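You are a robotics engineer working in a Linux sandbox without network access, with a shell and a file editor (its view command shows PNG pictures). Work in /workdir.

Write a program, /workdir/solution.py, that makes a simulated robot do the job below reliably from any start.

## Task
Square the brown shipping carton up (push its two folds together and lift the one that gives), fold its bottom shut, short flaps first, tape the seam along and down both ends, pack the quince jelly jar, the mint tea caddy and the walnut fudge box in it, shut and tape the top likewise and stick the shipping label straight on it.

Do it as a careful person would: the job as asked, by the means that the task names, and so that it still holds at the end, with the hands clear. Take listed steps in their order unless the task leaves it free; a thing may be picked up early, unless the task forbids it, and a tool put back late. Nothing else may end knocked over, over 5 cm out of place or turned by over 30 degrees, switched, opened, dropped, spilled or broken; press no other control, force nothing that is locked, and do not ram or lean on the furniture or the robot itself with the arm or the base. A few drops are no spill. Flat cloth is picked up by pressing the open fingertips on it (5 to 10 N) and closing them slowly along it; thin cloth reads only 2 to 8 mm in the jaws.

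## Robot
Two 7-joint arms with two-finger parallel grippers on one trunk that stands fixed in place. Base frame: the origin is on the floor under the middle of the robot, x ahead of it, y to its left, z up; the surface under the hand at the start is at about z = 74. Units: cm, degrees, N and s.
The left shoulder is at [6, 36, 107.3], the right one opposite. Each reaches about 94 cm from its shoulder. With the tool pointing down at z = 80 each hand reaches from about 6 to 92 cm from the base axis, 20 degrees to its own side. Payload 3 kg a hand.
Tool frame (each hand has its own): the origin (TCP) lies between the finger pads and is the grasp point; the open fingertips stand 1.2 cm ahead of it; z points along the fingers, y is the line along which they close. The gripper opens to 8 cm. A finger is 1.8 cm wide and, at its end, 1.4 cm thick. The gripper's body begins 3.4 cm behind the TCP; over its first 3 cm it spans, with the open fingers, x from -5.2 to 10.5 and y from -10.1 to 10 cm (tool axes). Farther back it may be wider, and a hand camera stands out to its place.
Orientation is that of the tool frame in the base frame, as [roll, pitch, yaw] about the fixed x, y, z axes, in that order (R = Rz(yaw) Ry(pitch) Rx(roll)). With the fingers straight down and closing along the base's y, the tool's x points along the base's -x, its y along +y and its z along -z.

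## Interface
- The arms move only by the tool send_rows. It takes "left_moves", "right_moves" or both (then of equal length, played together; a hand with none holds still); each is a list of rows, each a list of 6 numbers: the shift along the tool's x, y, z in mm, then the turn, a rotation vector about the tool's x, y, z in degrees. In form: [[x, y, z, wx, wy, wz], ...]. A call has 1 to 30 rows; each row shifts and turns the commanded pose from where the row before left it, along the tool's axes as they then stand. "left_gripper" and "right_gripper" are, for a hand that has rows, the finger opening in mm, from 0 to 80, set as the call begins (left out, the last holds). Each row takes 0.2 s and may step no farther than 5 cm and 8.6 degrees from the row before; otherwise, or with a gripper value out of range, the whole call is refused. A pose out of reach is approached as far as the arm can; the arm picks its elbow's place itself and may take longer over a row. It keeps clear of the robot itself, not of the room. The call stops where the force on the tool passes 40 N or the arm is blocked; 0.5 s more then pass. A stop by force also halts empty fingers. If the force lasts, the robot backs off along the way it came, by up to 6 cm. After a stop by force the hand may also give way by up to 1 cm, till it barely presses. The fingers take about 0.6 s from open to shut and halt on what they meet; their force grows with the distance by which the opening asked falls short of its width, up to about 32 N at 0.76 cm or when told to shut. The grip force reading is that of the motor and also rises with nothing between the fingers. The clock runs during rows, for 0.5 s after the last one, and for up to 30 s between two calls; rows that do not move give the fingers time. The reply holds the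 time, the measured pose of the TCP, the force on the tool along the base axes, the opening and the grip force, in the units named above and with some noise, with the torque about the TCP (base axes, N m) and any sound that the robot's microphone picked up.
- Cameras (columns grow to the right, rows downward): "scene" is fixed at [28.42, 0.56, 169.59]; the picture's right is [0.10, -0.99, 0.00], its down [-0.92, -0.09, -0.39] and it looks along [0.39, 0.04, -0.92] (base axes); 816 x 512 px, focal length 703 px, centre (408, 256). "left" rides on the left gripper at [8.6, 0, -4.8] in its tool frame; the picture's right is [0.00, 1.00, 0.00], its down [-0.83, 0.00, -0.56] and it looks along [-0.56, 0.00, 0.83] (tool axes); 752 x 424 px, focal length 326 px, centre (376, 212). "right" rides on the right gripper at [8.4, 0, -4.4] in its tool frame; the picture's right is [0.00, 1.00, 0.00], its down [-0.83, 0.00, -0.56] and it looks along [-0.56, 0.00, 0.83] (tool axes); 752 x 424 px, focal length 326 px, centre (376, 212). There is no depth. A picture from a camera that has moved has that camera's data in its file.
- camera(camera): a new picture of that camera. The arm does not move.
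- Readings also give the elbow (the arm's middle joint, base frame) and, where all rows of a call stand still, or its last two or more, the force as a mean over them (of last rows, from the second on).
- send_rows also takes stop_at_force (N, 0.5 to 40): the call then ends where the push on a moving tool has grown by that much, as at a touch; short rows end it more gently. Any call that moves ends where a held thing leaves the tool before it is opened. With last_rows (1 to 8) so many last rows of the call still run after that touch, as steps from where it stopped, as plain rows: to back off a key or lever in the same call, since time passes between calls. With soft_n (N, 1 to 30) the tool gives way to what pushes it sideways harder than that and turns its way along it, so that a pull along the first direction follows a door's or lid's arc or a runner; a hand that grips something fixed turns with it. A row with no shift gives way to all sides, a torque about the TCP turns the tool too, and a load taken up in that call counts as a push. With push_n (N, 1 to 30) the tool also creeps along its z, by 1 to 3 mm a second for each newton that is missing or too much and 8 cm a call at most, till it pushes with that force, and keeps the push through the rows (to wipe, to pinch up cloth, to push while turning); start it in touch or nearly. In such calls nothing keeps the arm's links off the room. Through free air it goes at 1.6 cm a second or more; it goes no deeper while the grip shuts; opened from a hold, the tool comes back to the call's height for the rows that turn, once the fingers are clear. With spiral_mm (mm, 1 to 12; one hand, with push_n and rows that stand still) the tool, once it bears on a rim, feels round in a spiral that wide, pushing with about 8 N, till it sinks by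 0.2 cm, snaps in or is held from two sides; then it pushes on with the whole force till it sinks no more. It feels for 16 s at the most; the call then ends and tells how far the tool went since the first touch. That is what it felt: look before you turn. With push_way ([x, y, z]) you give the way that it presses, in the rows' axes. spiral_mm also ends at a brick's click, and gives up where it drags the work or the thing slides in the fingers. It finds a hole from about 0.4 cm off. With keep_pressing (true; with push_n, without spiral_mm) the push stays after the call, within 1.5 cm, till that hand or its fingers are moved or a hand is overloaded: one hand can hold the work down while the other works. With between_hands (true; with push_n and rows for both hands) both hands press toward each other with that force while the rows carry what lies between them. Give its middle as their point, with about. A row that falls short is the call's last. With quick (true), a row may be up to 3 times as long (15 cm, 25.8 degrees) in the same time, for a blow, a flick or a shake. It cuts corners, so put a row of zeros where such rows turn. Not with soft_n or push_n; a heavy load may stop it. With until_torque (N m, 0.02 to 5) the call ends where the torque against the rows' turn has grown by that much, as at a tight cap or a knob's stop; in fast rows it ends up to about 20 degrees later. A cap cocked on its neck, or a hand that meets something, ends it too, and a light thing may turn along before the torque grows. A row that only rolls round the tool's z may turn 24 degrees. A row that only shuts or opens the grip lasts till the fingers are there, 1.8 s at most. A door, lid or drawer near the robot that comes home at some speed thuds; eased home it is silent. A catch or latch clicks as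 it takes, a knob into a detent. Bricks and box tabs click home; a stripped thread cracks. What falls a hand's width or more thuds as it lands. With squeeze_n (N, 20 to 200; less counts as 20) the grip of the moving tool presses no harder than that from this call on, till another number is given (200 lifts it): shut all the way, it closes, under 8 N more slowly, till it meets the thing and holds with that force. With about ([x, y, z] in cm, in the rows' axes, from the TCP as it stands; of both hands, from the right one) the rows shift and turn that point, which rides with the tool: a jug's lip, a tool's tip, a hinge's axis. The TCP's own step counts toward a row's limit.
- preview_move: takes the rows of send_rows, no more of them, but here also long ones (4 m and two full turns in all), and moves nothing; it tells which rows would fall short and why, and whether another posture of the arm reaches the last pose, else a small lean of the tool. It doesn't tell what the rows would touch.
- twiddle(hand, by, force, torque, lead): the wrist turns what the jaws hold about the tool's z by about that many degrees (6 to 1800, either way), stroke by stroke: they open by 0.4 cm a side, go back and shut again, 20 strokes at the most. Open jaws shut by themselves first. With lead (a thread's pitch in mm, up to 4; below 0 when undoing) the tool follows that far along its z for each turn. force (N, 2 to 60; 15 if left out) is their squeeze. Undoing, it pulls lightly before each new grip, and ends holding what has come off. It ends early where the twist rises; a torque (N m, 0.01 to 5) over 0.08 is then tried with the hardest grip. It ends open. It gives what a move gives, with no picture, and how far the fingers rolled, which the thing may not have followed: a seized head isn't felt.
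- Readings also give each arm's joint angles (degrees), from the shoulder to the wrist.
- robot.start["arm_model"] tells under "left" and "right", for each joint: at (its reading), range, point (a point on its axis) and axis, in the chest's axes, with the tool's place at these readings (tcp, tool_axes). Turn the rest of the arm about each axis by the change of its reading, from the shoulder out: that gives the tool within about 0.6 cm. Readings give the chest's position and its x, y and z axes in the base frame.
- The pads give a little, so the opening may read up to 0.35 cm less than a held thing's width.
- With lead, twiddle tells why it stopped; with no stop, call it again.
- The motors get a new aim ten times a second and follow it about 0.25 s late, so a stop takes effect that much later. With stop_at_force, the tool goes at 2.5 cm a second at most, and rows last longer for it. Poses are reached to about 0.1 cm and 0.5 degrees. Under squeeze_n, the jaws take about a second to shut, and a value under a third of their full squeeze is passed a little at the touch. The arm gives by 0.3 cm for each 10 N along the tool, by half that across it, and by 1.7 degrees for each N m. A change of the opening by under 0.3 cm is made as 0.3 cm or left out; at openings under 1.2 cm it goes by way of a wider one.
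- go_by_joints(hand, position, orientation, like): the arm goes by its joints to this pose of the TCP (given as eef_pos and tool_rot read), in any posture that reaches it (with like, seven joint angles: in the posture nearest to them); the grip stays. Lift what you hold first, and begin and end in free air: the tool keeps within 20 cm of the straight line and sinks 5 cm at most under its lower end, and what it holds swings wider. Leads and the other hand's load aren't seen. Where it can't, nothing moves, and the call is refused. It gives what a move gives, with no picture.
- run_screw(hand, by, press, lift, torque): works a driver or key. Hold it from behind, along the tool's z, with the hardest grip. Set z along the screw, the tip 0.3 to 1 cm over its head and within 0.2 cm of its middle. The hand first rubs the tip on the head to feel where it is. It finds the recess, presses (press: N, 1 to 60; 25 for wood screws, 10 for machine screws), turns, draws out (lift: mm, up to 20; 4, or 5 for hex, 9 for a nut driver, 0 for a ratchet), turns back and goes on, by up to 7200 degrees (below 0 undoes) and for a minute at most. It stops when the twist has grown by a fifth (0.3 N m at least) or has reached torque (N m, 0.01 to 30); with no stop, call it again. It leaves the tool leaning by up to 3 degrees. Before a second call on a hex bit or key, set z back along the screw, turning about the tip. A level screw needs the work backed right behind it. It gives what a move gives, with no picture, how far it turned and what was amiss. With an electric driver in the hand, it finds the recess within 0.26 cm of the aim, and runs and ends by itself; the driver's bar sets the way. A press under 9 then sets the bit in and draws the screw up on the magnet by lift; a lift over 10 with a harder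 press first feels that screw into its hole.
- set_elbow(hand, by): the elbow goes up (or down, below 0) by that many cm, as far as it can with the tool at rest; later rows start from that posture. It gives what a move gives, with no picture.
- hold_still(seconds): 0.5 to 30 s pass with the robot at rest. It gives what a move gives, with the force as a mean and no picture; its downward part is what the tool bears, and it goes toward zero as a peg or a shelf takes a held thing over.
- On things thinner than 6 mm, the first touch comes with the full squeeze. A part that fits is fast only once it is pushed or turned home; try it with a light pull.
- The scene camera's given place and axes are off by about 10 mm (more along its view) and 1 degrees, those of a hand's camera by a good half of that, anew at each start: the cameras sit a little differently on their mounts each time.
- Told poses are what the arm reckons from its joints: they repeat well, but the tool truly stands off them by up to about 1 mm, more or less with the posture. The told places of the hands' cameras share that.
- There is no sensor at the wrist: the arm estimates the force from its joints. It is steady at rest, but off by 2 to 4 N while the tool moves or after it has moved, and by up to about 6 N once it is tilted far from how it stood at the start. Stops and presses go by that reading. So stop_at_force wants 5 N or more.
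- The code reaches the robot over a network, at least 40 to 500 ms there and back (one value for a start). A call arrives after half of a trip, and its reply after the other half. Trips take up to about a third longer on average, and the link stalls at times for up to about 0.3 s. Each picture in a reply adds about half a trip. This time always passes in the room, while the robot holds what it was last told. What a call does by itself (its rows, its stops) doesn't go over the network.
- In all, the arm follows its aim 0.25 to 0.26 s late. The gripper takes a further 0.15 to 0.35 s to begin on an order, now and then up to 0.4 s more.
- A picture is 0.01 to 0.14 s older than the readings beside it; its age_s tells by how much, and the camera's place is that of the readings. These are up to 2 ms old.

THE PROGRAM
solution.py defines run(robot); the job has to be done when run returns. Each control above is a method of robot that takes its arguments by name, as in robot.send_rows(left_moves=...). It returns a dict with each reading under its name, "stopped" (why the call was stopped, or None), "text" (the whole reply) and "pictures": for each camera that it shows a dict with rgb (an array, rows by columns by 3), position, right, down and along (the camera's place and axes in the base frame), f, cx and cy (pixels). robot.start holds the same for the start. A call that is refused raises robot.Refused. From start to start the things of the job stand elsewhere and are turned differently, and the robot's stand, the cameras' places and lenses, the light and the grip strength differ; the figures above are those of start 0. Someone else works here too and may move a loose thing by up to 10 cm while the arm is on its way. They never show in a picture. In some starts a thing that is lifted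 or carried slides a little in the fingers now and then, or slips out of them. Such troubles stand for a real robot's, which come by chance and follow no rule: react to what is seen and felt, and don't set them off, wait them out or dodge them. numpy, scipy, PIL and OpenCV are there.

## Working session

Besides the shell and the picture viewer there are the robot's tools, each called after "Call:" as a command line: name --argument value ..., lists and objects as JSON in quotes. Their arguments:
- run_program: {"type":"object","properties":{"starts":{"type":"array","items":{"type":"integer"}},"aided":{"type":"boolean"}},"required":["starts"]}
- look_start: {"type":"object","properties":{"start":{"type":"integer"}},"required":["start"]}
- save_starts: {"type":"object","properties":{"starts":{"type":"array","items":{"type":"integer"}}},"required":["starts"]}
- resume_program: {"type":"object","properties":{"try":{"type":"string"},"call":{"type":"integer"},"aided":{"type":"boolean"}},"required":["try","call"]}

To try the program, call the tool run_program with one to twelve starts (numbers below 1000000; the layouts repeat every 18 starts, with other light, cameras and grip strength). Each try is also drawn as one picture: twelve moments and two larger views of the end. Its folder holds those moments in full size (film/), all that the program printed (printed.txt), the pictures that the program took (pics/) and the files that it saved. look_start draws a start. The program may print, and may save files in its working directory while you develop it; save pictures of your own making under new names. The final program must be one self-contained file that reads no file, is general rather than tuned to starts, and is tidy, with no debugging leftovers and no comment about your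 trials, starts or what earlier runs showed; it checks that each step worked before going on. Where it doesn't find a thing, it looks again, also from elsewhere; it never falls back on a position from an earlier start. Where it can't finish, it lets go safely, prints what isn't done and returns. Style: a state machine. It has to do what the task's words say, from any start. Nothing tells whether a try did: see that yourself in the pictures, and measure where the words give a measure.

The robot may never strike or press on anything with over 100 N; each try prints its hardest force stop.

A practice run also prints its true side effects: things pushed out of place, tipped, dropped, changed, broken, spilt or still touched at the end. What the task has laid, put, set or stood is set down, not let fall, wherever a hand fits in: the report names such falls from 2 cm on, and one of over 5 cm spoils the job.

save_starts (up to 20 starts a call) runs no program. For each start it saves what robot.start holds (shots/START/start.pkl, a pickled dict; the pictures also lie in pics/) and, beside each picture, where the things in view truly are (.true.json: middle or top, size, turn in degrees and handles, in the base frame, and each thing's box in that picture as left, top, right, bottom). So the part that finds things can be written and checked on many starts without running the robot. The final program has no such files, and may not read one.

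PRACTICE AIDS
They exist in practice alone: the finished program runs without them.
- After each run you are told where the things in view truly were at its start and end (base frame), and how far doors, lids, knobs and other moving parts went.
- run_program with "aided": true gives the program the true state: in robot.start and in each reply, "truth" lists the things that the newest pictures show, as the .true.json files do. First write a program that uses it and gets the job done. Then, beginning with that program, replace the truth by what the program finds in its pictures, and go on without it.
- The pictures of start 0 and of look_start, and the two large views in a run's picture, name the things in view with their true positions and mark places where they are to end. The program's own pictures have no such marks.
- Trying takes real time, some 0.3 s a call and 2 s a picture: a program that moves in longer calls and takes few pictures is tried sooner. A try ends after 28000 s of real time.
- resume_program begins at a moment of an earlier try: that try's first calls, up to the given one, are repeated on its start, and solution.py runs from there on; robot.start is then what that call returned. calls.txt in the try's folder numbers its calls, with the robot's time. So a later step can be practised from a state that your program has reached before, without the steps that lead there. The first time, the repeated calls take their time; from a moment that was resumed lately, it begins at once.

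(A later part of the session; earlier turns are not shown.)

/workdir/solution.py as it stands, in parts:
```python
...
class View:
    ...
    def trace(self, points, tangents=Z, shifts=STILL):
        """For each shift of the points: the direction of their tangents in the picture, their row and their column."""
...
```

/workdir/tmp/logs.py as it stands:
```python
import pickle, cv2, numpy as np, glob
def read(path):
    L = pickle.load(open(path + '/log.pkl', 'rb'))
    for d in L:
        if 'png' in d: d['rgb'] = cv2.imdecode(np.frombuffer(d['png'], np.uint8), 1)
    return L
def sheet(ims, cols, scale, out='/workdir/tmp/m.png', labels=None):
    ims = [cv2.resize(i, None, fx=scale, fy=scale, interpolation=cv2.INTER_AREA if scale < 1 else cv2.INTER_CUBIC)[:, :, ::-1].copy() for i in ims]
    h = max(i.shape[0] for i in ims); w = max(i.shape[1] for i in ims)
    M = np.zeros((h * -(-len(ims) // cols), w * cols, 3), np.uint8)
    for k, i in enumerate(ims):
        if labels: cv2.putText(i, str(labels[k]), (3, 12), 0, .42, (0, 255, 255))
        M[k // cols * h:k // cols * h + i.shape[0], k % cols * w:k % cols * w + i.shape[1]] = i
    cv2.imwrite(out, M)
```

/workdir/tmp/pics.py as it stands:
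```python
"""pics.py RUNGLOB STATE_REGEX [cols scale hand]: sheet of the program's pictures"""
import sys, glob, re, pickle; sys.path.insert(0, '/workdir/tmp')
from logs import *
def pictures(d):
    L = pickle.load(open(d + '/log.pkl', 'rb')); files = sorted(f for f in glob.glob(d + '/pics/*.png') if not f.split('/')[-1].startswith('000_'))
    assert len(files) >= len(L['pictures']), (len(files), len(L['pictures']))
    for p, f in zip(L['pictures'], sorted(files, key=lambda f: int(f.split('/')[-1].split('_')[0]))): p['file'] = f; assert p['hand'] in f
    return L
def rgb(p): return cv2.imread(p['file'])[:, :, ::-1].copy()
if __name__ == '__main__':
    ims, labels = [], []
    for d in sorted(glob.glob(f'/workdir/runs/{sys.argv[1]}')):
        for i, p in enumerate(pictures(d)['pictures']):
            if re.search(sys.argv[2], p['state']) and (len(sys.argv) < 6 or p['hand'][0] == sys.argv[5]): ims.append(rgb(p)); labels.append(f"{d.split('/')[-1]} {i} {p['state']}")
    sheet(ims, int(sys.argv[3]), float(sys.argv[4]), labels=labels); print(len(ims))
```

Call:
resume_program --try "072_start38" --call 92 --aided true

```text
start 38: the program ran to its end; ended at 501 s after 142 calls; force stops 0; side effects: none; picture: runs/073_start38/film.png
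truly, at the start (base frame, cm): brown shipping carton middle [69.2, 1.5, 74.2], turned -90.0 degrees; quince jelly jar middle [80.8, 21.1, 78.7], turned 69.0 degrees; brown shipping carton inside top [64.7, 1.5, 81.8], turned -90.0 degrees; mint tea caddy middle [71.9, 24.6, 78.9], turned 69.0 degrees; walnut fudge box middle [63.1, 28.0, 77.2], turned 69.0 degrees; shipping label middle [79.1, -34.9, 82.7], turned -98.0 degrees; brown shipping carton back bottom flap middle [60.3, -13.5, 75.1], turned to 0.0 degrees (shut 90.0, open 0.0); brown shipping carton back wall middle [69.2, -13.5, 75.1], turned to 178.0 degrees (shut 90.0, open 0.0); brown shipping carton back top flap middle [78.1, -13.5, 75.1], turned to 0.0 degrees (shut 90.0, open 0.0); mailing board middle [71.2, -41.1, 74.6], turned -98.0 degrees; label feeder middle [81.7, -35.3, 78.9], turned -98.0 degrees; red tape gun middle [69.0, -46.0, 78.1], turned -8.0 degrees; brown shipping carton front bottom flap middle [60.3, 1.5, 74.2], turned to 0.0 degrees (shut 90.0, open 0.0); brown shipping carton left bottom flap middle [60.7, 5.0, 74.8], turned to 0.0 degrees (shut 90.0, open 0.0); brown shipping carton left wall middle [69.2, 5.0, 74.8], turned to 2.0 degrees (shut 90.0, open 0.0); brown shipping carton front top flap middle [78.1, 1.5, 74.2], turned to 0.0 degrees (shut 90.0, open 0.0)
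truly, at the end (base frame, cm): brown shipping carton middle [65.1, 1.7, 86.6], turned 175.0 degrees; quince jelly jar middle [80.8, 21.1, 78.7], turned 69.0 degrees; brown shipping carton inside top [64.3, -5.9, 91.1], turned 175.0 degrees; mint tea caddy middle [71.9, 24.6, 78.9], turned 69.0 degrees; walnut fudge box middle [63.1, 28.0, 77.2], turned 69.0 degrees; shipping label middle [79.1, -35.0, 82.7], turned -98.0 degrees; brown shipping carton back bottom flap middle [63.4, -9.7, 91.7], turned to 90.4 degrees (shut 90.0, open 0.0); brown shipping carton back wall middle [63.0, -13.5, 86.6], turned to 92.2 degrees (shut 90.0, open 0.0); brown shipping carton right bottom flap middle [56.7, -5.3, 91.1], turned to 93.0 degrees (shut 90.0, open 0.0); brown shipping carton right wall middle [52.9, -4.8, 86.6], turned to 87.8 degrees (shut 90.0, open 0.0); brown shipping carton left bottom flap middle [71.4, -6.5, 91.2], turned to 91.5 degrees (shut 90.0, open 0.0); brown shipping carton front bottom flap middle [64.7, -2.1, 91.7], turned to 90.3 degrees (shut 90.0, open 0.0); brown shipping carton back top flap middle [63.0, -13.5, 77.8], turned to 0.6 degrees (shut 90.0, open 0.0); red tape gun middle [80.2, -23.5, 80.3], turned 172.0 degrees; mailing board middle [71.2, -41.1, 74.6], turned -98.0 degrees; gift board middle [71.9, 24.6, 74.6], turned 69.0 degrees
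truly, parts that move: brown shipping carton back bottom flap turns from 90 (shut) to 0 (open) degrees: 0 at the start, -1.4 to 90.4 on the way, 90.4 at the end; brown shipping carton back wall turns from 90 (shut) to 0 (open) degrees: 178 at the start, 45 to 178 on the way, 92.2 at the end; brown shipping carton back top flap turns from 90 (shut) to 0 (open) degrees: 0 at the start, -0.1 to 1.2 on the way, 0.6 at the end; brown shipping carton front bottom flap turns from 90 (shut) to 0 (open) degrees: 0 at the start, -2.2 to 90.4 on the way, 90.3 at the end; brown shipping carton left bottom flap turns from 90 (shut) to 0 (open) degrees: 0 at the start, -1.1 to 151.4 on the way, 91.5 at the end; brown shipping carton left wall turns from 90 (shut) to 0 (open) degrees: 2 at the start, 2 to 135 on the way, 87.8 at the end; brown shipping carton front top flap turns from 90 (shut) to 0 (open) degrees: 0 at the start, 0 to 1.7 on the way, 0.9 at the end; brown shipping carton left top flap turns from 90 (shut) to 0 (open) degrees: 0 at the start, 0 to 0 on the way, 0 at the end
! return_gun #136 stopped in row 5 (right hand): the held thing left the tool; the commanded pose is now the
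? gun take_gun #145 None sh0.12 col0.00  TRUE 80.2,-23.5 y172.0 t90
? gun take_gun #147 None sh0.22 col0.06  TRUE 80.2,-23.5 y172.0 t90
? gun take_gun #149 None sh0.24 col0.06  TRUE 80.2,-23.5 y172.0 t90
? gun take_gun #151 None sh0.23 col0.06  TRUE 80.2,-23.5 y172.0 t90
! take_gun #151 the gun is not where it can be seen
? gun take_gun #160 None sh0.27 col-1.00  TRUE 80.2,-23.5 y172.0 t90
? gun take_gun #162 None sh0.21 col0.12  TRUE 80.2,-23.5 y172.0 t90
? gun take_gun #164 None sh0.26 col0.07  TRUE 80.2,-23.5 y172.0 t90
? gun take_gun #166 None sh0.24 col-0.00  TRUE 80.2,-23.5 y172.0 t90
! take_gun #166 the gun is not where it can be seen
? gun take_gun #175 None sh0.12 col0.00  TRUE 80.2,-23.5 y172.0 t90
? gun take_gun #177 None sh0.22 col-0.03  TRUE 80.2,-23.5 y172.0 t90
? gun take_gun #179 None sh0.26 col0.06  TRUE 80.2,-23.5 y172.0 t90
? gun take_gun #181 None sh0.24 col-0.01  TRUE 80.2,-23.5 y172.0 t90
! take_gun #181 the gun is not where it can be seen
? gun take_gun #190 None sh0.14 col0.00  TRUE 80.2,-23.5 y172.0 t90
? gun take_gun #192 None sh0.23 col0.10  TRUE 80.2,-23.5 y172.0 t90
? gun take_gun #194 None sh0.24 col-0.01  TRUE 80.2,-23.5 y172.0 t90
? gun take_gun #196 None sh0.22 col-0.01  TRUE 80.2,-23.5 y172.0 t90
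! take_gun #196 the gun is not where it can be seen
? gun take_gun #205 None sh0.12 col0.00  TRUE 80.2,-23.5 y172.0 t90
? gun take_gun #207 None sh0.19 col0.11  TRUE 80.2,-23.5 y172.0 t90
? gun take_gun #209 None sh0.25 col0.07  TRUE 80.2,-23.5 y172.0 t90
? gun take_gun #211 None sh0.23 col0.02  TRUE 80.2,-23.5 y172.0 t90
! take_gun #211 the gun is not where it can be seen
? gun take_gun #220 None sh0.16 col0.00  TRUE 80.2,-23.5 y172.0 t90
? gun take_gun #222 None sh0.18 col0.06  TRUE 80.2,-23.5 y172.0 t90
? gun take_gun #224 None sh0.24 col-0.04  TRUE 80.2,-23.5 y172.0 t90
? gun take_gun #226 None sh0.22 col-0.03  TRUE 80.2,-23.5 y172.0 t90
! take_gun #226 the gun is not where it can be seen
Not done: taping the bottom, packing the gifts, shutting the top, taping the top, sticking the label on. Last trouble: the gun is not where it can be seen.
```

```bash
cd /workdir && sed -n '/== take_gun 0/,/== take_gun 1/p' runs/073_start38/trace.txt | cut -c1-135 | grep -v "recover:"; sed -n '/== tape 4/,/== return_gun 4/p' runs/072_start38/trace.txt | cut -c1-135 | tail -22 | head -16
```

```text
== take_gun 0 after call 93
 #94 248s take_gun:1255  L 51.9,34.0,113.0 F-0,-1,1 w8.00 q12,-18,-9,129,-3,69,5 e38 
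 #95 251s look:950  R 65.6,-47.4,94.2 F1,2,1 w7.97 q3,19,-14,114,6,48,-7 e-37 
   > gun 68.9,-46.1,74.0 y-7.9 sh0.87 col0.65  TRUE 69.0,-46.0 y-8.0 t0
 #97 253s take_gun:1257  R 65.7,-47.2,85.2 F1,1,1 w4.97 q3,29,-14,115,10,38,-10 e-37 
 #98 256s take_gun:1258  R 65.7,-47.2,78.3 F0,1,1 w4.97 q1,37,-11,113,13,31,-11 e-37 
 #99 259s take_gun:1260  R 65.7,-47.2,78.3 F0,1,0 w2.20 q1,37,-11,113,13,31,-11 e-37 
 #100 260s take_gun:1265  R 65.6,-47.2,92.2 F-0,2,-4 w2.20 q3,21,-15,114,7,46,-8 e-37 
== align_gun 0 after call 100
 #101 265s align_gun:1271  R 61.9,-20.0,117.0 F-2,-1,-5 w2.20 q-3,9,-2,116,87,95,55 e-37 
   > sag 0.9264044472556829 -17.1,-3.3,0.8
   > roller -17.1,-3.3,0.8 sag 0.9
== tape 0 after call 103
 #104 268s look:950  L 55.2,9.3,115.8 F-1,-1,0 w8.00 q27,-3,1,110,3,69,-34 e33 
   > carton ST 63.9,-6.0 y-5.6 s87 88,57,99,52/0,0,0,0 sh0.74 t0  TRUE ST 63.8,-5.9 y-5.7 s88 92,53,93,53/0,1,0,0
 #106 270s tape:1296  L 55.9,-5.2,104.2 F1,-1,0 w8.00 q36,9,5,120,-46,29,72 e28 
 #107 274s tape:1297  L 55.8,-5.3,95.5 F0,-1,3 w8.00 q38,18,1,120,-59,22,86 e25 
 #108 275s tape:1298  L 55.9,-5.3,94.8 F-0,-1,5 w4.00 q38,19,1,120,-61,21,87 e25 
 #109 277s tape:1299  L 55.9,-5.3,93.4 F-1,-0,12 w3.85 q39,20,-0,119,-63,20,90 e24 
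 #110 279s tape:1300  R 84.4,-8.5,112.0 F-2,-0,-4 w2.20 q6,51,1,59,94,78,79 e-33 
 #111 281s tape:1302  R 84.3,-8.4,103.7 F-3,0,-5 w2.20 q5,57,2,60,94,78,72 e-33 
 #112 284s tape:1304  R 81.6,-8.2,103.6 F1,-1,-3 w2.25 q7,50,0,71,96,79,67 e-33 rip 
 #113 287s tape:1305  R 81.6,-8.2,107.5 F1,-1,-3 w2.25 q6,47,1,72,96,79,70 e-33 
 #114 292s tape:1311  R 79.0,-7.9,110.9 F-1,-0,-3 w2.20 q6,39,2,80,95,78,66 e-33 
 #115 294s tape:1313  R 79.0,-7.9,110.0 F-2,2,1 w2.20 q6,40,2,80,95,78,66 e-33 snap rip STOP stopped in row 8 (right hand): the force o
 #116 295s tape:1314  L 55.9,-5.3,93.3 F0,-2,9 w3.95 q39,20,0,119,-63,20,89 e24 
 #117 301s tape:1315  R 68.6,-6.9,110.0 F-2,-1,4 w2.20 q6,22,4,106,98,77,56 e-33 rip rip rip 
 #118 304s tape:1316  L 53.9,-5.0,96.8 F1,-0,-0 w4.00 q38,14,2,123,-58,23,86 e26 
 #119 306s tape:1317  L 52.0,34.1,112.9 F0,-1,-0 w8.00 q19,-18,-15,129,-5,69,6 e39 
 #120 313s tape:1318  R 58.1,-5.9,109.9 F-2,-0,6 w2.20 q6,7,7,128,102,76,50 e-34 rip rip rip 
 #121 314s tape:1320  R 58.1,-5.9,110.9 F-0,-1,-5 w2.20 q6,6,7,128,102,76,50 e-34 
 #122 321s tape:1321  R 42.0,-4.3,107.9 F-2,-0,-5 w2.20 q10,-14,11,155,113,75,-10 e-34 
 #123 323s tape:1321  R 38.5,-3.9,105.0 F0,-0,-4 w2.20 q12,-14,13,160,117,76,-29 e-34 
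 #124 326s tape:1322  L 69.3,-6.5,100.9 F0,-1,1 w6.00 q37,40,-3,69,-1,65,29 e20 
 #125 328s tape:1323  L 69.4,-6.5,93.9 F-0,-1,2 w6.00 q37,44,-3,74,-1,57,30 e20 
 #126 330s tape:1324  L 69.4,-6.6,93.2 F-1,-2,12 w5.97 q37,44,-3,74,-1,56,30 e20 
 #127 331s tape:1325  R 35.9,-3.7,102.5 F-2,2,-3 w2.20 q13,-13,14,164,120,78,-39 e-34 
 #128 334s tape:1327  R 34.9,-3.6,98.3 F-2,1,-3 w2.20 q12,-5,15,164,121,80,-57 e-33 
 #129 337s tape:1330  R 35.8,-3.6,98.3 F-7,1,-2 w2.20 q11,-4,14,162,120,80,-56 e-33 rip 
 #130 340s tape:1331  R 36.0,-3.6,95.4 F-10,0,-2 w2.25 q11,3,14,161,119,81,-61 e-32 rip rip 
 #131 341s tape:1333  R 34.3,-3.5,95.4 F-3,-0,-4 w2.25 q12,1,15,163,121,82,-62 e-32 
 #132 343s tape:1336  L 69.4,-6.5,101.5 F-0,-2,0 w6.00 q36,40,-3,69,-1,66,29 e20 
 #133 346s tape:1337  L 52.0,34.0,113.0 F1,-0,1 w8.00 q21,-18,-17,129,-6,69,7 e39 
 #134 348s tape:1338  R 49.1,-5.2,118.0 F-0,-0,-3 w2.23 q10,-14,7,141,106,73,30 e-35 snap 
   > roller -17.1,-3.3,0.5 sag 0.9
== return_gun 0 after call 135
 #136 351s return_gun:1344  R 61.9,-20.3,117.3 F-3,1,-1 w0.00 q-1,8,-5,117,87,95,54 e-37 thud STOP stopped in row 5 (right hand): the h
!! SETBACK return_gun stopped in row 5 (right hand): the held thing left the tool; the commanded pose is now the measured one
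== recover 0 after call 136
== take_gun 1 after call 142
 #304 713s tape:1269  R 27.9,3.8,98.6 F-2,2,-4 w2.65 q126,-32,-80,166,161,61,-99 e-44 
 #305 716s tape:1270  R 29.4,3.2,95.8 F-1,1,-4 w2.65 q134,-27,-91,165,157,66,-94 e-41 
 #306 718s tape:1272  R 27.4,4.0,95.8 F-2,0,-5 w2.65 q137,-27,-90,166,160,68,-96 e-40 
 #307 720s tape:1266  R 26.7,4.4,98.7 F-3,0,-4 w2.65 q128,-33,-80,166,164,62,-101 e-44 
 #308 722s tape:1269  R 28.4,3.6,98.7 F-2,1,-4 w2.65 q125,-33,-80,166,160,60,-99 e-45 
 #309 726s tape:1270  R 30.7,2.6,95.9 F-3,-0,-3 w2.65 q132,-28,-92,164,154,64,-94 e-42 
 #310 727s tape:1272  R 28.8,3.4,95.8 F-1,1,-2 w2.65 q135,-28,-91,165,158,66,-96 e-41 
 #311 729s tape:1266  R 26.6,4.4,98.7 F-2,-0,-3 w2.65 q128,-34,-80,166,164,61,-102 e-44 
 #312 732s tape:1269  R 28.9,3.4,98.8 F-2,-1,-2 w2.65 q125,-34,-81,165,159,59,-100 e-45 
 #313 735s tape:1270  R 31.9,2.1,95.8 F-3,1,-3 w2.65 q131,-30,-93,163,151,63,-94 e-43 
 #314 736s tape:1272  R 30.1,2.8,95.9 F-2,-0,-4 w2.65 q133,-30,-92,165,155,64,-96 e-42 
 #315 738s tape:1275  L 58.8,-9.0,101.7 F0,-1,0 w5.95 q27,26,17,93,-11,57,24 e24 
 #316 741s tape:1276  L 52.0,34.1,113.0 F0,-1,1 w7.95 q4,-17,-1,128,0,69,3 e36 
 #317 742s tape:1277  R 28.6,3.6,102.7 F-2,2,-2 w2.65 q120,-48,-77,164,164,48,-101 e-51  right hand out of reach, approached as far as 
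!! SETBACK tape a pose was out of reach
== recover 4 after call 317
```

```bash
cd /workdir && cat > tmp/snd.py <<'E'
import sys, glob, re, collections
C = collections.defaultdict(list); N = collections.Counter()
for d in sum((sorted(glob.glob('/workdir/runs/' + g)) for g in sys.argv[1:]), []):
    try: src = open(d + '/solution.py').read().split('\n'); T = open(d + '/trace.txt')
    except OSError: continue
    for l in T:
        m = re.match(r' #(\d+) \d+s (\w+):(\d+).* e-?\d+ (.*?)(STOP|$)', l)
        if not m: continue
        k = m[2] + ' ' + src[int(m[3]) - 1].strip()[:60]; N[k] += 1
        for s in set(m[4].split()) & {'snap', 'thud', 'crack', 'click', 'knock'}: C[k, s].append(d[-11:-8] + '/' + d[-2:] + '#' + m[1])
for (k, s), v in C.items(): print(s, len(v), '/', N[k], k, v[:5] if len(v) < 12 else '')
E
python3 tmp/snd.py '067*' '069*' '070*' '072*' '073*'; OMP_NUM_THREADS=1 python3 tmp/pics.py 073_start38 take_gun 3 .55 r >/dev/null; python3 - <<'E'
import cv2
m = cv2.imread('/workdir/tmp/m.png'); cv2.imwrite('/workdir/tmp/m.png', m[:466])
E
```

```text
snap 41 / 50 tape arms.move(right=[gun(-15, 8, 60), gun(-12, 14, 20)], spin=5) 
thud 3 / 6 smooth_label arms.nudge('left', 5 * Z, step=1.5) ['/06/t0#423', '/06/t6#424', '/06/t9#428']
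snap 17 / 67 return_gun arms.move(right=GUN_CARRY) 
snap 3 / 26 tape arms.stroke('right', -2.9 * Z, ahead, 7, step=.25, lead_in=0 ['069/21#347', '069/32#340', '069/33#336']
snap 4 / 30 tape arms.stroke('right', -2.9 * Z, ahead, force, idle, step=.25, ['070/20#420', '070/27#337', '070/30#400', '072/52#329']
snap 2 / 46 tape arms.move(right=gun(x, .65, -10), step=.3, rest=2) ['070/27#320', '072/40#363']
snap 1 / 171 recover arms.move(**{hand: [T, lifted(T, max(T[2, 3], 110))]}, step= ['070/30#350']
snap 4 / 60 tape arms.move(right=gun(10.4, 4.5, -6), step=.2, stop_at_force=6 ['072/38#290', '072/48#117', '072/48#336', '073/38#115']
thud 1 / 43 tape arms.move(right=gun(-12.4, 7.3, 60), step=.6, spin=4) ['072/38#297']
snap 1 / 43 tape arms.move(right=gun(-12.4, 7.3, 60), step=.6, spin=4) ['072/38#297']
snap 1 / 46 tape arms.move(right=gun(x, 4.6, -10), step=.35) ['072/40#364']
thud 1 / 67 return_gun arms.move(right=GUN_CARRY) ['073/38#136']Traceback (most recent call last):
  File "/workdir/tmp/pics.py", line 13, in <module>
    for i, p in enumerate(pictures(d)['pictures']):
                          ~~~~~~~~^^^
  File "/workdir/tmp/pics.py", line 7, in pictures
    for p, f in zip(L['pictures'], sorted(files, key=lambda f: int(f.split('/')[-1].split('_')[0]))): p['file'] = f; assert p['hand'] in f
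                                                                                                                            ^^^^^^^^^^^^^^
AssertionError
```

View /workdir/tmp/m.png

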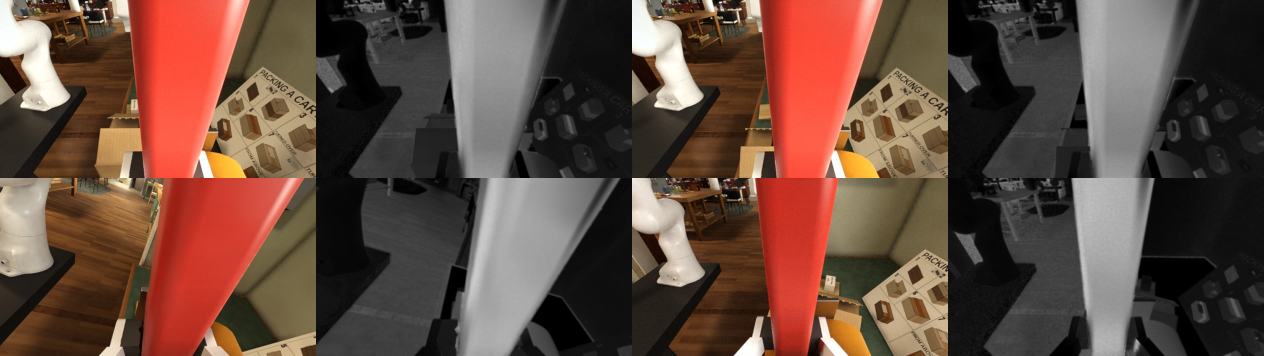

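```bash
cd /workdir && ls && wc -l src/* && cat build.py
```

```text
build.py
dev
pics
runs
shots
solution.py
src
start0
tmp
trace.txt
  112 src/a_geometry.py
  132 src/b_views.py
  214 src/c_models.py
  179 src/d_finding.py
  130 src/e_arms.py
  150 src/f_poses.py
  605 src/g_job.py
 1522 total
"""python3 build.py final|aided|shadow [extra files] [--resume RUN CALL] [--until STATE[:END]]"""
import sys, glob, re, pickle
mode = sys.argv[1]; args = sys.argv[2:]
s = ''.join(open(f).read() for f in sorted(glob.glob('/workdir/src/*.py')))
if mode != 'final':
    names = sorted(set(re.findall(r"(?:return|else|state = |: )\s*'([a-z_]+)'", s)) & set(re.findall(r'    def (\w+)\(self\):', s)) | {'survey', 'recover'})
    s += '\nSTATES_DEV = %r\n' % names + open('/workdir/dev/truth.py').read() + open('/workdir/dev/trace.py').read() + open(f'/workdir/dev/{mode}.py').read()
    for a in args:
        if a.endswith('.py'): s += open(a).read()
    if '--until' in args:
        st, _, end = args[args.index('--until') + 1].partition(':')
        s += f"\n_u = Job.{st}\nJob.{st} = lambda self: None if {end!r} in ('', self.end) else _u(self)\n"
    if '--resume' in args:
        run, call = args[args.index('--resume') + 1:][:2]
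        name, state = pickle.load(open(f'/workdir/runs/{run}/log.pkl', 'rb'))['saves'][int(call)]
        s += f"""
_state = pickle.loads({pickle.dumps(state, 2)!r})
def _resume(self):
    self.arms.wait(.5); self.arms.settle(); vars(self).update(_state); NCALL[0] += {call}
    c = self.carton; self.carton = Carton([0, 0], 0, True); vars(self.carton).update(c)
    return {name!r}
Job.survey = _resume
_Arms = Arms.__init__
def _ai(self, robot):
    self.robot, self.sounds = robot, []; self.reading = robot.hold_still(seconds=.5); self.settle()
Arms.__init__ = _ai
"""
open('/workdir/solution.py', 'w').write(s)
print(mode, len(s.split('\n')), 'lines')
```

```bash
cd /workdir && cat src/g_job.py | head -450
```

```text
# ---------------------------------------------------------------- the job

STEPS = ['squaring the carton', 'shutting the bottom', 'taping the bottom', 'packing the gifts', 'shutting the top',
         'taping the top', 'sticking the label on']
VISITS = 7


class Job:
    """The state machine. A state looks, acts on what is still to do, and names the state to follow."""

    def __init__(self, robot):
        self.arms = Arms(robot)
        self.mounts = both(lambda side: np.eye(4))
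        self.things, self.views = {}, []
        self.carton = self.edge = self.site = self.heading = None
        self.held = self.gun_place = self.gift_place = None
        self.packed, self.done = [], set()
        self.visit, self.sag, self.ends_taped = 0, 0., False

    @property
    def end(self):
        return 'top' if 'taping the bottom' in self.done else 'bottom'

    # ------------------------------------------------------------ looking

    def look(self, **poses):
        twisted = [hand for hand in poses if self.arms.twisted(hand)]
        if twisted:
            self.arms.park(*twisted)
        with contextlib.suppress(OutOfReach):
            self.arms.move(**poses, spin=7, rest=1, grip=80)
        self.arms.aim.update({hand: self.arms.at(hand) for hand in poses})
        return [self.snap(hand) for hand in poses]

    def snap(self, hand):
        return View(hand, self.arms.picture(hand), self.mounts[hand])

    def see_carton(self, *hands):
        """Brings the carton's model up to date, from other places too if one look does not do."""
        centre, self.views = self.carton.T[:3, 3], []
        for offset in LOOKS:
            eyes = both(lambda side: np.maximum(centre + offset * [1, side, 1], [0, -99, 113]))
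            self.views += self.look(**{hand: sight(eyes[hand], centre) for hand in hands or HANDS})
            found = find_carton(self.views, self.carton)
            if found:
                break
        else:
            found = find_lost_carton(self.views, self.carton)
        if not found:
            raise Setback('the carton is not where it can be seen')
        self.carton = found
        return found

    def see_thing(self, name, hand, hover):
        """Finds a thing from the pose that hover gives for it, and follows it if it has been moved."""
        for attempt in range(4):
            guess = self.things[name]
            views = self.look(**{hand: hover(guess)})
            found = find_thing(name, views, guess)
            for offset in LOOKS:
                if found is None:
                    views += self.look(**{hand: sight(guess[:3, 3] + offset * [1, .4 * HANDS[hand], 1.2], guess[:3, 3])})
                    found = find_thing(name, views, guess, 6 + 6 * len(views), 90)
            if found is None:
                break
            on_board = clearance([lifted(found, TABLE)[:3, 3]], {board: self.things[board] for board in BOARDS}) < 0
            found = self.things[name] = lifted(found, TABLE if on_board or name == 'label' else TABLE - BOARD)
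            if len(views) == 1 and np.max(np.divide(apart(found, guess), (1, 8))) < 1:
                return found
        raise Setback(f'the {name} is not where it can be seen')

    def survey(self):
        self.arms.park(*HANDS)
        views = []
        for eye, target, (heading,) in (np.split(view, (3, 6)) for view in SURVEY):
            eye = eye + self.visit * np.array([1.5, -1, -1])
            views += self.look(**both(lambda side: sight(eye * [1, side, 1], target * [1, side, 1], heading * side)))
        self.mounts, matches = calibrate(views)
        if matches < 150:
            raise Setback('the pictures show too little to calibrate the cameras')
        for view in views:
            view.T = view.told @ self.mounts[view.hand]
        self.edge, self.carton, self.things = find_all(views)
        missing = [name for name, found in {'table': self.edge, 'carton': self.carton, **self.things}.items() if found is None]
        if missing:
            raise Setback('not seen: ' + ', '.join(missing))
        self.site = np.array([max(59.5, self.edge + 12.5), self.carton.place[1]])
        self.heading = np.interp(self.site[0], (62, 68), (0, -20))
        return 'lay_out'

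    # ------------------------------------------------------------ squaring and turning the carton

    def lay_out(self):
        """Slides the flat carton to where the hands have room at its folds."""
        carton = self.see_carton()
        if carton.skew > 45:
            return 'stand_up'
        F = level([*carton.place, TABLE], carton.yaw)
        slide, room = best_slide(F, self.things, self.edge)
        if room - fold_room(F, self.things).min() < max(.15, room / 6) * (1 + self.visit / 2):
            return 'square'
        arms, hand = self.arms, 'left' if carton.place[1] > 0 else 'right'
        press = F @ pose([0, -1, 3.6], DOWN)
        arms.park(other_hand(hand))
        arms.move(**{hand: shifted(press, 12 * Z)})
        arms.move(**{hand: press}, step=2)
        if not arms.nudge(hand, -2.4 * Z, step=.4, stop_at_force=6):
            raise Setback('the fingers did not meet the flat carton')
        arms.nudge(hand, -.6 * Z)
        arms.nudge(hand, slide + .4 * unit(slide), step=.7)
        arms.nudge(hand, 16 * Z, step=3)
        self.carton.place += slide[:2]
        return 'lay_out'

    def square(self):
        """Pushes the folds together, lifts the one that gives and bends the walls past square, so that they stay."""
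        arms, F = self.arms, level([*self.carton.place, TABLE], self.carton.yaw)
        gaps = dict(zip(HANDS.values(), np.clip(fold_room(F, self.things) / 2, .3, .7)))
        arms.move(**both(lambda side: beside_fold(F, side, gaps[side], 17)), grip=FOLD_OPENING)
        arms.move(**both(lambda side: beside_fold(F, side, gaps[side], 4)), step=1.5)
        if arms.move(**both(lambda side: beside_fold(F, side, gaps[side])), step=.4, stop_at_force=12):
            raise Setback('a finger came down on something')
        if not arms.move(**both(lambda side: beside_fold(F, side, -2.1)), step=.2, stop_at_force=6):
            raise Setback('the fingers did not meet the folds')
        high, low = (local(F, arms.aim[hand][:3, 3])[1] for hand in HANDS)
        for angles, step in (((2, 3, 5, 7, 10), .25), ((16, 24, 35, 45, 52), .6), ((57, 62, 67, 72, 76, 80, 83, 87), .5)):
            arms.move(left=[rising_fold_pose(F, high, a) for a in angles],
                      right=[resting_fold_pose(F, low, a) for a in angles], step=step, spin=3)
        inward = X * max(0, max(59.5, self.edge + 6) - F[0, 3])
        arms.move(**{hand: shifted(arms.aim[hand], inward) for hand in HANDS}, step=.7)
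        F = shifted(F, inward)
        arms.nudge('right', F[:3, :3] @ [0, -3, 2], step=1)
        arms.nudge('right', F[:3, :3] @ [0, -2, 26], step=3)
        arms.park('right')
        arms.move(left=[rising_fold_pose(F, high, a) for a in sweep(87, 135)], step=.7)
        arms.wait(11)
        arms.move(left=[shifted(rising_fold_pose(F, high, a), [0, .2, .3]) for a in sweep(125, 87)], step=.8)
        arms.nudge('left', F[:3, :3] @ [0, 2, 1], step=.5)
        arms.nudge('left', F[:3, :3] @ [0, 3, 9], step=2)
        self.carton = self.carton.changed(place=apply(F, [0, low + 11.5 + drift(87), 0])[:2], skew=90.)
        return 'check_square'

    def check_square(self):
        skew = self.see_carton().skew
        if skew < 45:
            return 'lay_out'
        if abs(skew - 90) > 14:
            raise Setback('the walls do not stay square')
        return 'stand_up'

    def stand_up(self):
        """Pinches a long flap of the lying carton and swings the end that faces the robot to the top."""
        carton = self.carton if self.visit == 0 and self.end == 'bottom' else self.see_carton()
        if not carton.lying:
            return 'fold_short_flaps' if self.end == 'bottom' else 'tip_over' if carton.taped[0] else 'spread_flaps'
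        arms, goal = self.arms, carton.changed(place=self.site.copy(), yaw=90 + self.heading, lying=False)
        grip = pose([8.4, WIDTH + .15, 11.5], turn(Y, 45) @ DOWN)
        back = carton.T @ grip @ pose(-9 * Z)
        arms.park('right')
        arms.move(left=[lifted(back, 110), back], spin=6, grip=55)
        arms.move(left=carton.T @ grip, step=1)
        self.pinch('left')
        way = [carton.grounded(blend(carton.T, goal.T, max(0, k - 2) / 22), min(2.5, .5 + k / 2)) for k in range(25)]
        self.carton = goal
        arms.move(left=[T @ grip for T in way])
        arms.move(left=goal.T @ grip, step=.3)
        arms.grip('left', 30)
        arms.move(left=goal.T @ grip @ pose(-7 * Z), step=1.5)
        arms.move(left=lifted(arms.aim['left'], 112))
        self.done.add('squaring the carton')
        return 'fold_short_flaps' if self.end == 'bottom' else 'spread_flaps'

    def pinch(self, hand):
        if not .1 < self.arms.grip(hand, 0, squeeze_n=200) < 1:
            raise Setback('the fingers missed the flap')

    def stands_at(self, yaw, leeway=1):
        off, turned = np.linalg.norm(self.carton.place - self.site), abs(wrap(self.carton.yaw - self.heading - yaw, 180))
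        return not self.carton.lying and off < 2.5 * leeway and turned < 8 * leeway

    def swing(self, yaw):
        """Pinches a long flap and slides the standing carton to the work site, turned to this yaw."""
        goal = self.carton.changed(place=self.site.copy(), yaw=self.heading + yaw)
        yaws = [90 + wrap(carton.yaw - 90) for carton in (self.carton, goal)]
        hand = 'left' if np.mean(yaws) - self.heading < 100 else 'right'
        grip = pose([0, WIDTH + .15, LONG_HINGE + 6], turn(Z, 180 * (min(yaws) > 81)) @ DOWN)
        self.arms.park(other_hand(hand))
        self.arms.move(**{hand: shifted(self.carton.T @ grip, 7 * Z)}, grip=55)
        self.arms.move(**{hand: self.carton.T @ grip}, step=1.5)
        self.pinch(hand)
        way = [blend(self.carton.T, goal.T, k / 12) @ grip for k in range(1, 13)]
        self.carton = goal
        self.arms.move(**{hand: way}, step=.8, spin=4)
        self.arms.grip(hand, 30)
        self.arms.nudge(hand, 9 * Z, step=2)

    def clamp(self, way):
        """Takes the carton between both hands and leads it through these poses."""
        arms = self.arms
        arms.move(**both(lambda side: shifted(clamp_pose(way[0], side, 11), 9 * Z)), spin=6, grip=50)
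        arms.move(**both(lambda side: clamp_pose(way[0], side, 9.5)), step=1.5)
        arms.move(**both(lambda side: clamp_pose(way[0], side, 7.6)), step=.2)
        arms.move(**both(lambda side: [clamp_pose(T, side, 7.6) for T in way[1:-1]]))
        arms.move(**both(lambda side: clamp_pose(way[-1], side, 7.6)), step=.2)
        arms.move(**both(lambda side: clamp_pose(way[-1], side, 11)), step=.5)
        arms.move(**both(lambda side: shifted(clamp_pose(way[-1], side, 14), 12 * Z)))
        arms.park(*HANDS)

    def slide_back(self):
        """Brings the shut carton back to the work site."""
        goal = self.carton.changed(place=self.site.copy(), yaw=self.heading)
        self.clamp([blend(self.carton.T, goal.T, k / 20) for k in range(21)])
        self.carton = goal
        return 'fold_long_flaps'

    def tip_over(self):
        """Lays the carton on an end, its open side toward the robot."""
        carton = self.carton.facing(0)
        self.carton = carton.flipped().changed(place=np.array([max(62, self.edge + 8), self.site[1]]), yaw=0, lying=True)
        C, E = carton.T, self.carton.T @ pose([0, 0, 0], turn(Y, 180))
        self.clamp([C] + [carton.grounded(blend(C, E, k / 18), min(1.2, .5 + .3 * k)) for k in range(19)] + [E])
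        return 'stand_up'

    # ------------------------------------------------------------ flaps

    def bend(self, place, first, last, lift=9):
        """Comes down beside flaps at the first angles, holds them at the last so that the creases set, and leaves."""
        def path(shares):
            return {hand: [place(side, first[hand] + share * (last[hand] - first[hand])) for share in shares]
                    for hand, side in HANDS.items() if hand in first}

        self.arms.move(**{hand: shifted(T, lift * Z) for hand, (T,) in path([0]).items()}, grip=80)
        self.arms.move(**path([0]), step=2)
        self.arms.move(**path(np.linspace(0, 1, 13)[1:]), step=.45, spin=3)
        self.arms.wait(11)
        self.arms.move(**path(np.linspace(1, .5, 6)[1:]), step=.55, spin=3)
        self.arms.move(**{hand: lifted(self.arms.aim[hand], self.carton.T[2, 3] + 19) for hand in first}, step=2)

    def fold_short_flaps(self):
        self.see_carton()
        if self.carton.lying:
            return 'stand_up'
        if self.end == 'bottom':
            self.carton = self.carton.facing(self.heading + 60)
        flaps, tall = self.carton.flaps[0], 'caddy' in self.packed
        todo = [hand for hand, angle, least in zip(HANDS, flaps[::2], (45 if tall else 84, 84)) if angle < least]
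        if not todo:
            return 'fold_long_flaps'
        if not self.stands_at(90):
            self.swing(90)
            return 'fold_short_flaps'
        C, last = self.carton.T, dict(left=103 if tall else 158, right=160 if tall else 158)
        first = {hand: min(0, angle) - 20 for hand, angle in zip(HANDS, flaps[::2]) if hand in todo}
        self.bend(lambda side, angle: short_flap_pose(C, side, angle), first, last)
        flaps[::2] = [.57 * last[hand] for hand in HANDS]
        return 'fold_short_flaps'

    def fold_long_flaps(self):
        if self.visit:
            self.see_carton()
        yaw = 180 if 'caddy' in self.packed else 0
        if min(self.carton.flaps[0, 1::2]) > 34:
            self.done.add('shutting the ' + self.end)
            self.carton = self.carton.facing(self.heading)
            return 'take_gun' if self.stands_at(0, 1.5) else 'slide_back'
        if not self.stands_at(yaw) and max(abs(self.carton.flaps[0, 1::2])) < 15:
            self.swing(yaw)
            return 'fold_long_flaps'
        carton = self.carton.facing(self.heading)
        if carton.flaps[0, 2] < 80:
            self.trap_near_flap(carton.T)
        else:
            self.bend(lambda side, angle: long_flap_pose(carton.T, side, angle), both(lambda side: -20), both(lambda side: 99), 8)
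        self.carton.flaps[0, 1::2] = 57
        return 'fold_long_flaps'

    def trap_near_flap(self, C):
        """Folds the long flaps while the near short flap, which would spring up in their way, is held down."""
        arms = self.arms

        def fold(side, angle):
            return long_flap_pose(C, side, angle, x=4 * (side < 0))

        start = dict(left=short_flap_pose(C, -1, 45, y=2.5), right=fold(-1, -20))
        arms.move(**{hand: shifted(T, 9 * Z) for hand, T in start.items()}, grip=80)
        arms.move(**start, step=1.5)
        arms.move(left=[short_flap_pose(C, -1, a, y=2.5) for a in sweep(55, 97)], step=.4)
        arms.move(right=[fold(-1, a) for a in sweep(-10, 55)], step=.4)
        arms.nudge('left', 13 * Z, step=1.5)
        arms.move(left=shifted(fold(1, -20), 8 * Z))
        arms.move(left=fold(1, -20), step=1.5)
        arms.move(left=[fold(1, a) for a in sweep(-10, 55)], step=.4)
        arms.move(**both(lambda side: [fold(side, a) for a in sweep(65, 99)]), step=.4)
        arms.wait(11)
        arms.move(**both(lambda side: [fold(side, a) for a in sweep(85, 35)]), step=.55)
        arms.move(**both(lambda side: shifted(fold(side, 35), 9 * Z)), step=2)

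    def spread_flaps(self):
        """Bends the long flaps outward, to let the hand into the carton."""
        if self.see_carton().lying:
            return 'stand_up'
        self.carton = self.carton.facing(self.heading + 45)
        flaps = self.carton.flaps[0]
        if max(flaps[1::2]) < -55:
            return 'pick_gift'
        if not self.stands_at(0) and max(abs(flaps[1::2])) < 15:
            self.swing(0)
            return 'spread_flaps'
        C = self.carton.T
        self.bend(lambda side, angle: spreading_pose(C, side, angle), both(lambda side: 20), both(lambda side: -125), 7)
        flaps[1::2] = -75
        return 'spread_flaps'

    def raise_flaps(self):
        """Brings the long flaps upright again."""
        if self.visit:
            self.see_carton()
        arms, C, flaps = self.arms, self.carton.T, self.carton.flaps[0]
        angles = {side: flaps[2 - side] for side in HANDS.values()}
        if min(angles.values()) > -12:
            return 'fold_short_flaps'
        arms.move(**both(lambda side: shifted(raising_pose(C, side, angles[side], 1.8), 7 * Z)), grip=80)
        arms.move(**both(lambda side: raising_pose(C, side, angles[side], 1.8)), step=1.5)
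        arms.move(**both(lambda side: [raising_pose(C, side, a) for a in np.linspace(angles[side], -3, 8)]), step=.5, spin=3)
        arms.move(**both(lambda side: long_flap_pose(C, side, 15 + 5 * self.visit, lean=20)), step=.5, spin=3)
        arms.wait(10)
        arms.move(**both(lambda side: long_flap_pose(C, side, -20)), step=.5)
        arms.move(**both(lambda side: shifted(long_flap_pose(C, side, -20), 9 * Z)))
        flaps[1::2] = -2
        return 'raise_flaps'

    # ------------------------------------------------------------ tape

    def take_gun(self):
        arms, self.ends_taped = self.arms, False
        arms.park('left')
        grip = self.see_thing('gun', 'right', lambda T: shifted(T @ GUN_GRIP, 16 * Z)) @ GUN_GRIP
        arms.move(right=shifted(grip, 7 * Z), step=2, grip=50)
        if arms.move(right=grip, step=.5, stop_at_force=12):
            raise Setback('the fingers came down on the gun')
        if not 1.8 < arms.grip('right', 0, squeeze_n=200) < 2.7:
            raise Setback('the fingers missed the handle')
        if self.gun_place is None or apart(grip, self.gun_place)[0] > 2.5:
            self.gun_place = grip @ pose(X)
        self.held = 'gun'
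        arms.move(right=[shifted(grip, z * Z) for z in (1, 3.5, 7.5, 14)])
        return 'align_gun'

    def align_gun(self):
        """Measures how the gun sits in the fingers. If its nose has sagged, the other hand pushes it back."""
        arms, depth = self.arms, GUN_GRIP[2, 3] - BOARD
        arms.move(right=GUN_CARRY, spin=7, rest=2)
        for pushes in range(4):
            sag = find_sag(self.snap('right'), arms.at('right'))
            if pushes == 3 or sag is not None and sag < 2.5:
                break
            if pushes and sag is not None:
                depth -= PROD * sin(min(sag, 6))
            arms.move(left=prod_pose(12), spin=7, grip=10)
            arms.move(left=prod_pose(depth), step=.3, rest=2, stop_at_force=18)
            arms.move(left=prod_pose(12), step=2)
        if pushes:
            arms.park('left')
        if sag is None or abs(sag) > 5:
            raise Setback('the gun does not sit straight in the fingers')
        self.sag = sag
        return 'tape'

    def tape(self):
        """Runs one strip up the far end, along the seam and down the near end. Tape that takes hold is heard to rip."""
        arms = self.arms
        self.see_carton('left')
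        if not self.stands_at(0, 2):
            return 'return_gun'
        C = self.carton.T
        ahead, gun = C[:3, 0], functools.partial(gun_pose, C, self.sag)
        arms.move(left=seam_hold_pose(C, -8, 16, 35), grip=80)
        arms.move(left=seam_hold_pose(C, -8, 7, 35), step=.6)
        arms.move(left=seam_hold_pose(C, -8, 6.2, 35), step=.3, rest=2, grip=40)
        arms.move(left=seam_hold_pose(C, -8, 4.5, 35), step=.3)
        arms.move(right=gun(14.5, 9, -10))
        for x in (11.7, 11.2, 10.7):
            arms.move(right=gun(14.5, .65, -10), step=1.5)
            arms.heard('rip')
            arms.move(right=gun(x, .65, -10), step=.3, rest=2)
            arms.move(right=gun(x, 4.6, -10), step=.35)
            if arms.heard('rip'):
                break
        else:
            arms.move(right=gun(14.5, 9, -10), step=1)
            raise Setback('the tape did not take hold on the far end')
        arms.move(right=[gun(12.9, 5.2, -10), gun(12.7, 7.6, -10), gun(10.4, 7.6, -6)], step=.35, spin=1, rest=2)
        idle = arms.force('right')
        arms.move(right=gun(10.4, 4.5, -6), step=.2, stop_at_force=6)
        arms.move(left=seam_hold_pose(C, -8, 4.7, 35), step=.3)
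        arms.stroke('right', -10.4 * ahead, -Z, 12.5, idle)
        arms.nudge('left', 4 * Z - 2 * ahead, step=.6)
        arms.park('left')
        arms.stroke('right', -10.7 * ahead, -Z, 12.5, idle)
        self.carton.flaps[0], self.carton.taped[0] = 90, True
        arms.nudge('right', 1.2 * Z, step=.4)
        arms.move(right=[gun(-11.2, 6.8, 15), gun(-11.7, 7.1, 32), gun(-12, 7.4, 46), gun(-12.4, 7.3, 60)], step=.6, spin=4)
        arms.move(left=seam_hold_pose(C, 4.7, 13, 6), grip=60)
        arms.move(left=seam_hold_pose(C, 4.7, 6, 6), step=1)
        arms.move(left=seam_hold_pose(C, 4.7, 4.6, 6), step=.3)
        arms.move(right=gun(-14, 6, 65), step=.6, spin=4)
        for force in (7, 10, 13):
            arms.move(right=gun(-13.6, 4.4, 75), step=.6, spin=4, rest=3)
            idle = arms.force('right')
            arms.heard('rip')
            arms.stroke('right', 0 * Z, ahead, force, idle, lead_in=9)
            arms.stroke('right', -2.9 * Z, ahead, force, idle, step=.25, lead_in=0)
            self.ends_taped = arms.heard('rip')
            arms.nudge('right', -2 * ahead, step=.6)
            if self.ends_taped:
                break
        arms.nudge('left', 9 * Z, step=2)
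        arms.park('left')
        arms.move(right=[gun(-15, 8, 60), gun(-12, 14, 20)], spin=5)
        return 'return_gun'

    def return_gun(self):
        arms, place = self.arms, self.gun_place
        try:
            arms.move(right=GUN_CARRY)
        except OutOfReach:
            arms.jump('right', GUN_CARRY, GUN_JOINTS)
        arms.move(right=shifted(place, 14 * Z))
        arms.move(right=shifted(place, 4 * Z), step=2)
        arms.move(right=shifted(place, -.6 * Z), step=.3, stop_at_force=9)
        arms.grip('right', 45)
        self.held, self.things['gun'] = None, place @ np.linalg.inv(GUN_GRIP)
        arms.nudge('right', 14 * Z, step=2)
        arms.park('right')
        return 'check_tape'

    def check_tape(self):
        carton = self.see_carton()
        carton.taped[0] = carton.taped[0] and is_taped(self.views, carton)
        if not (carton.taped[0] and self.ends_taped):
            return 'fold_long_flaps'
        bottom = self.end == 'bottom'
        self.done.add('taping the ' + self.end)
        return 'tip_over' if bottom else 'take_label'

    # ------------------------------------------------------------ gifts

    def pick_gift(self):
```

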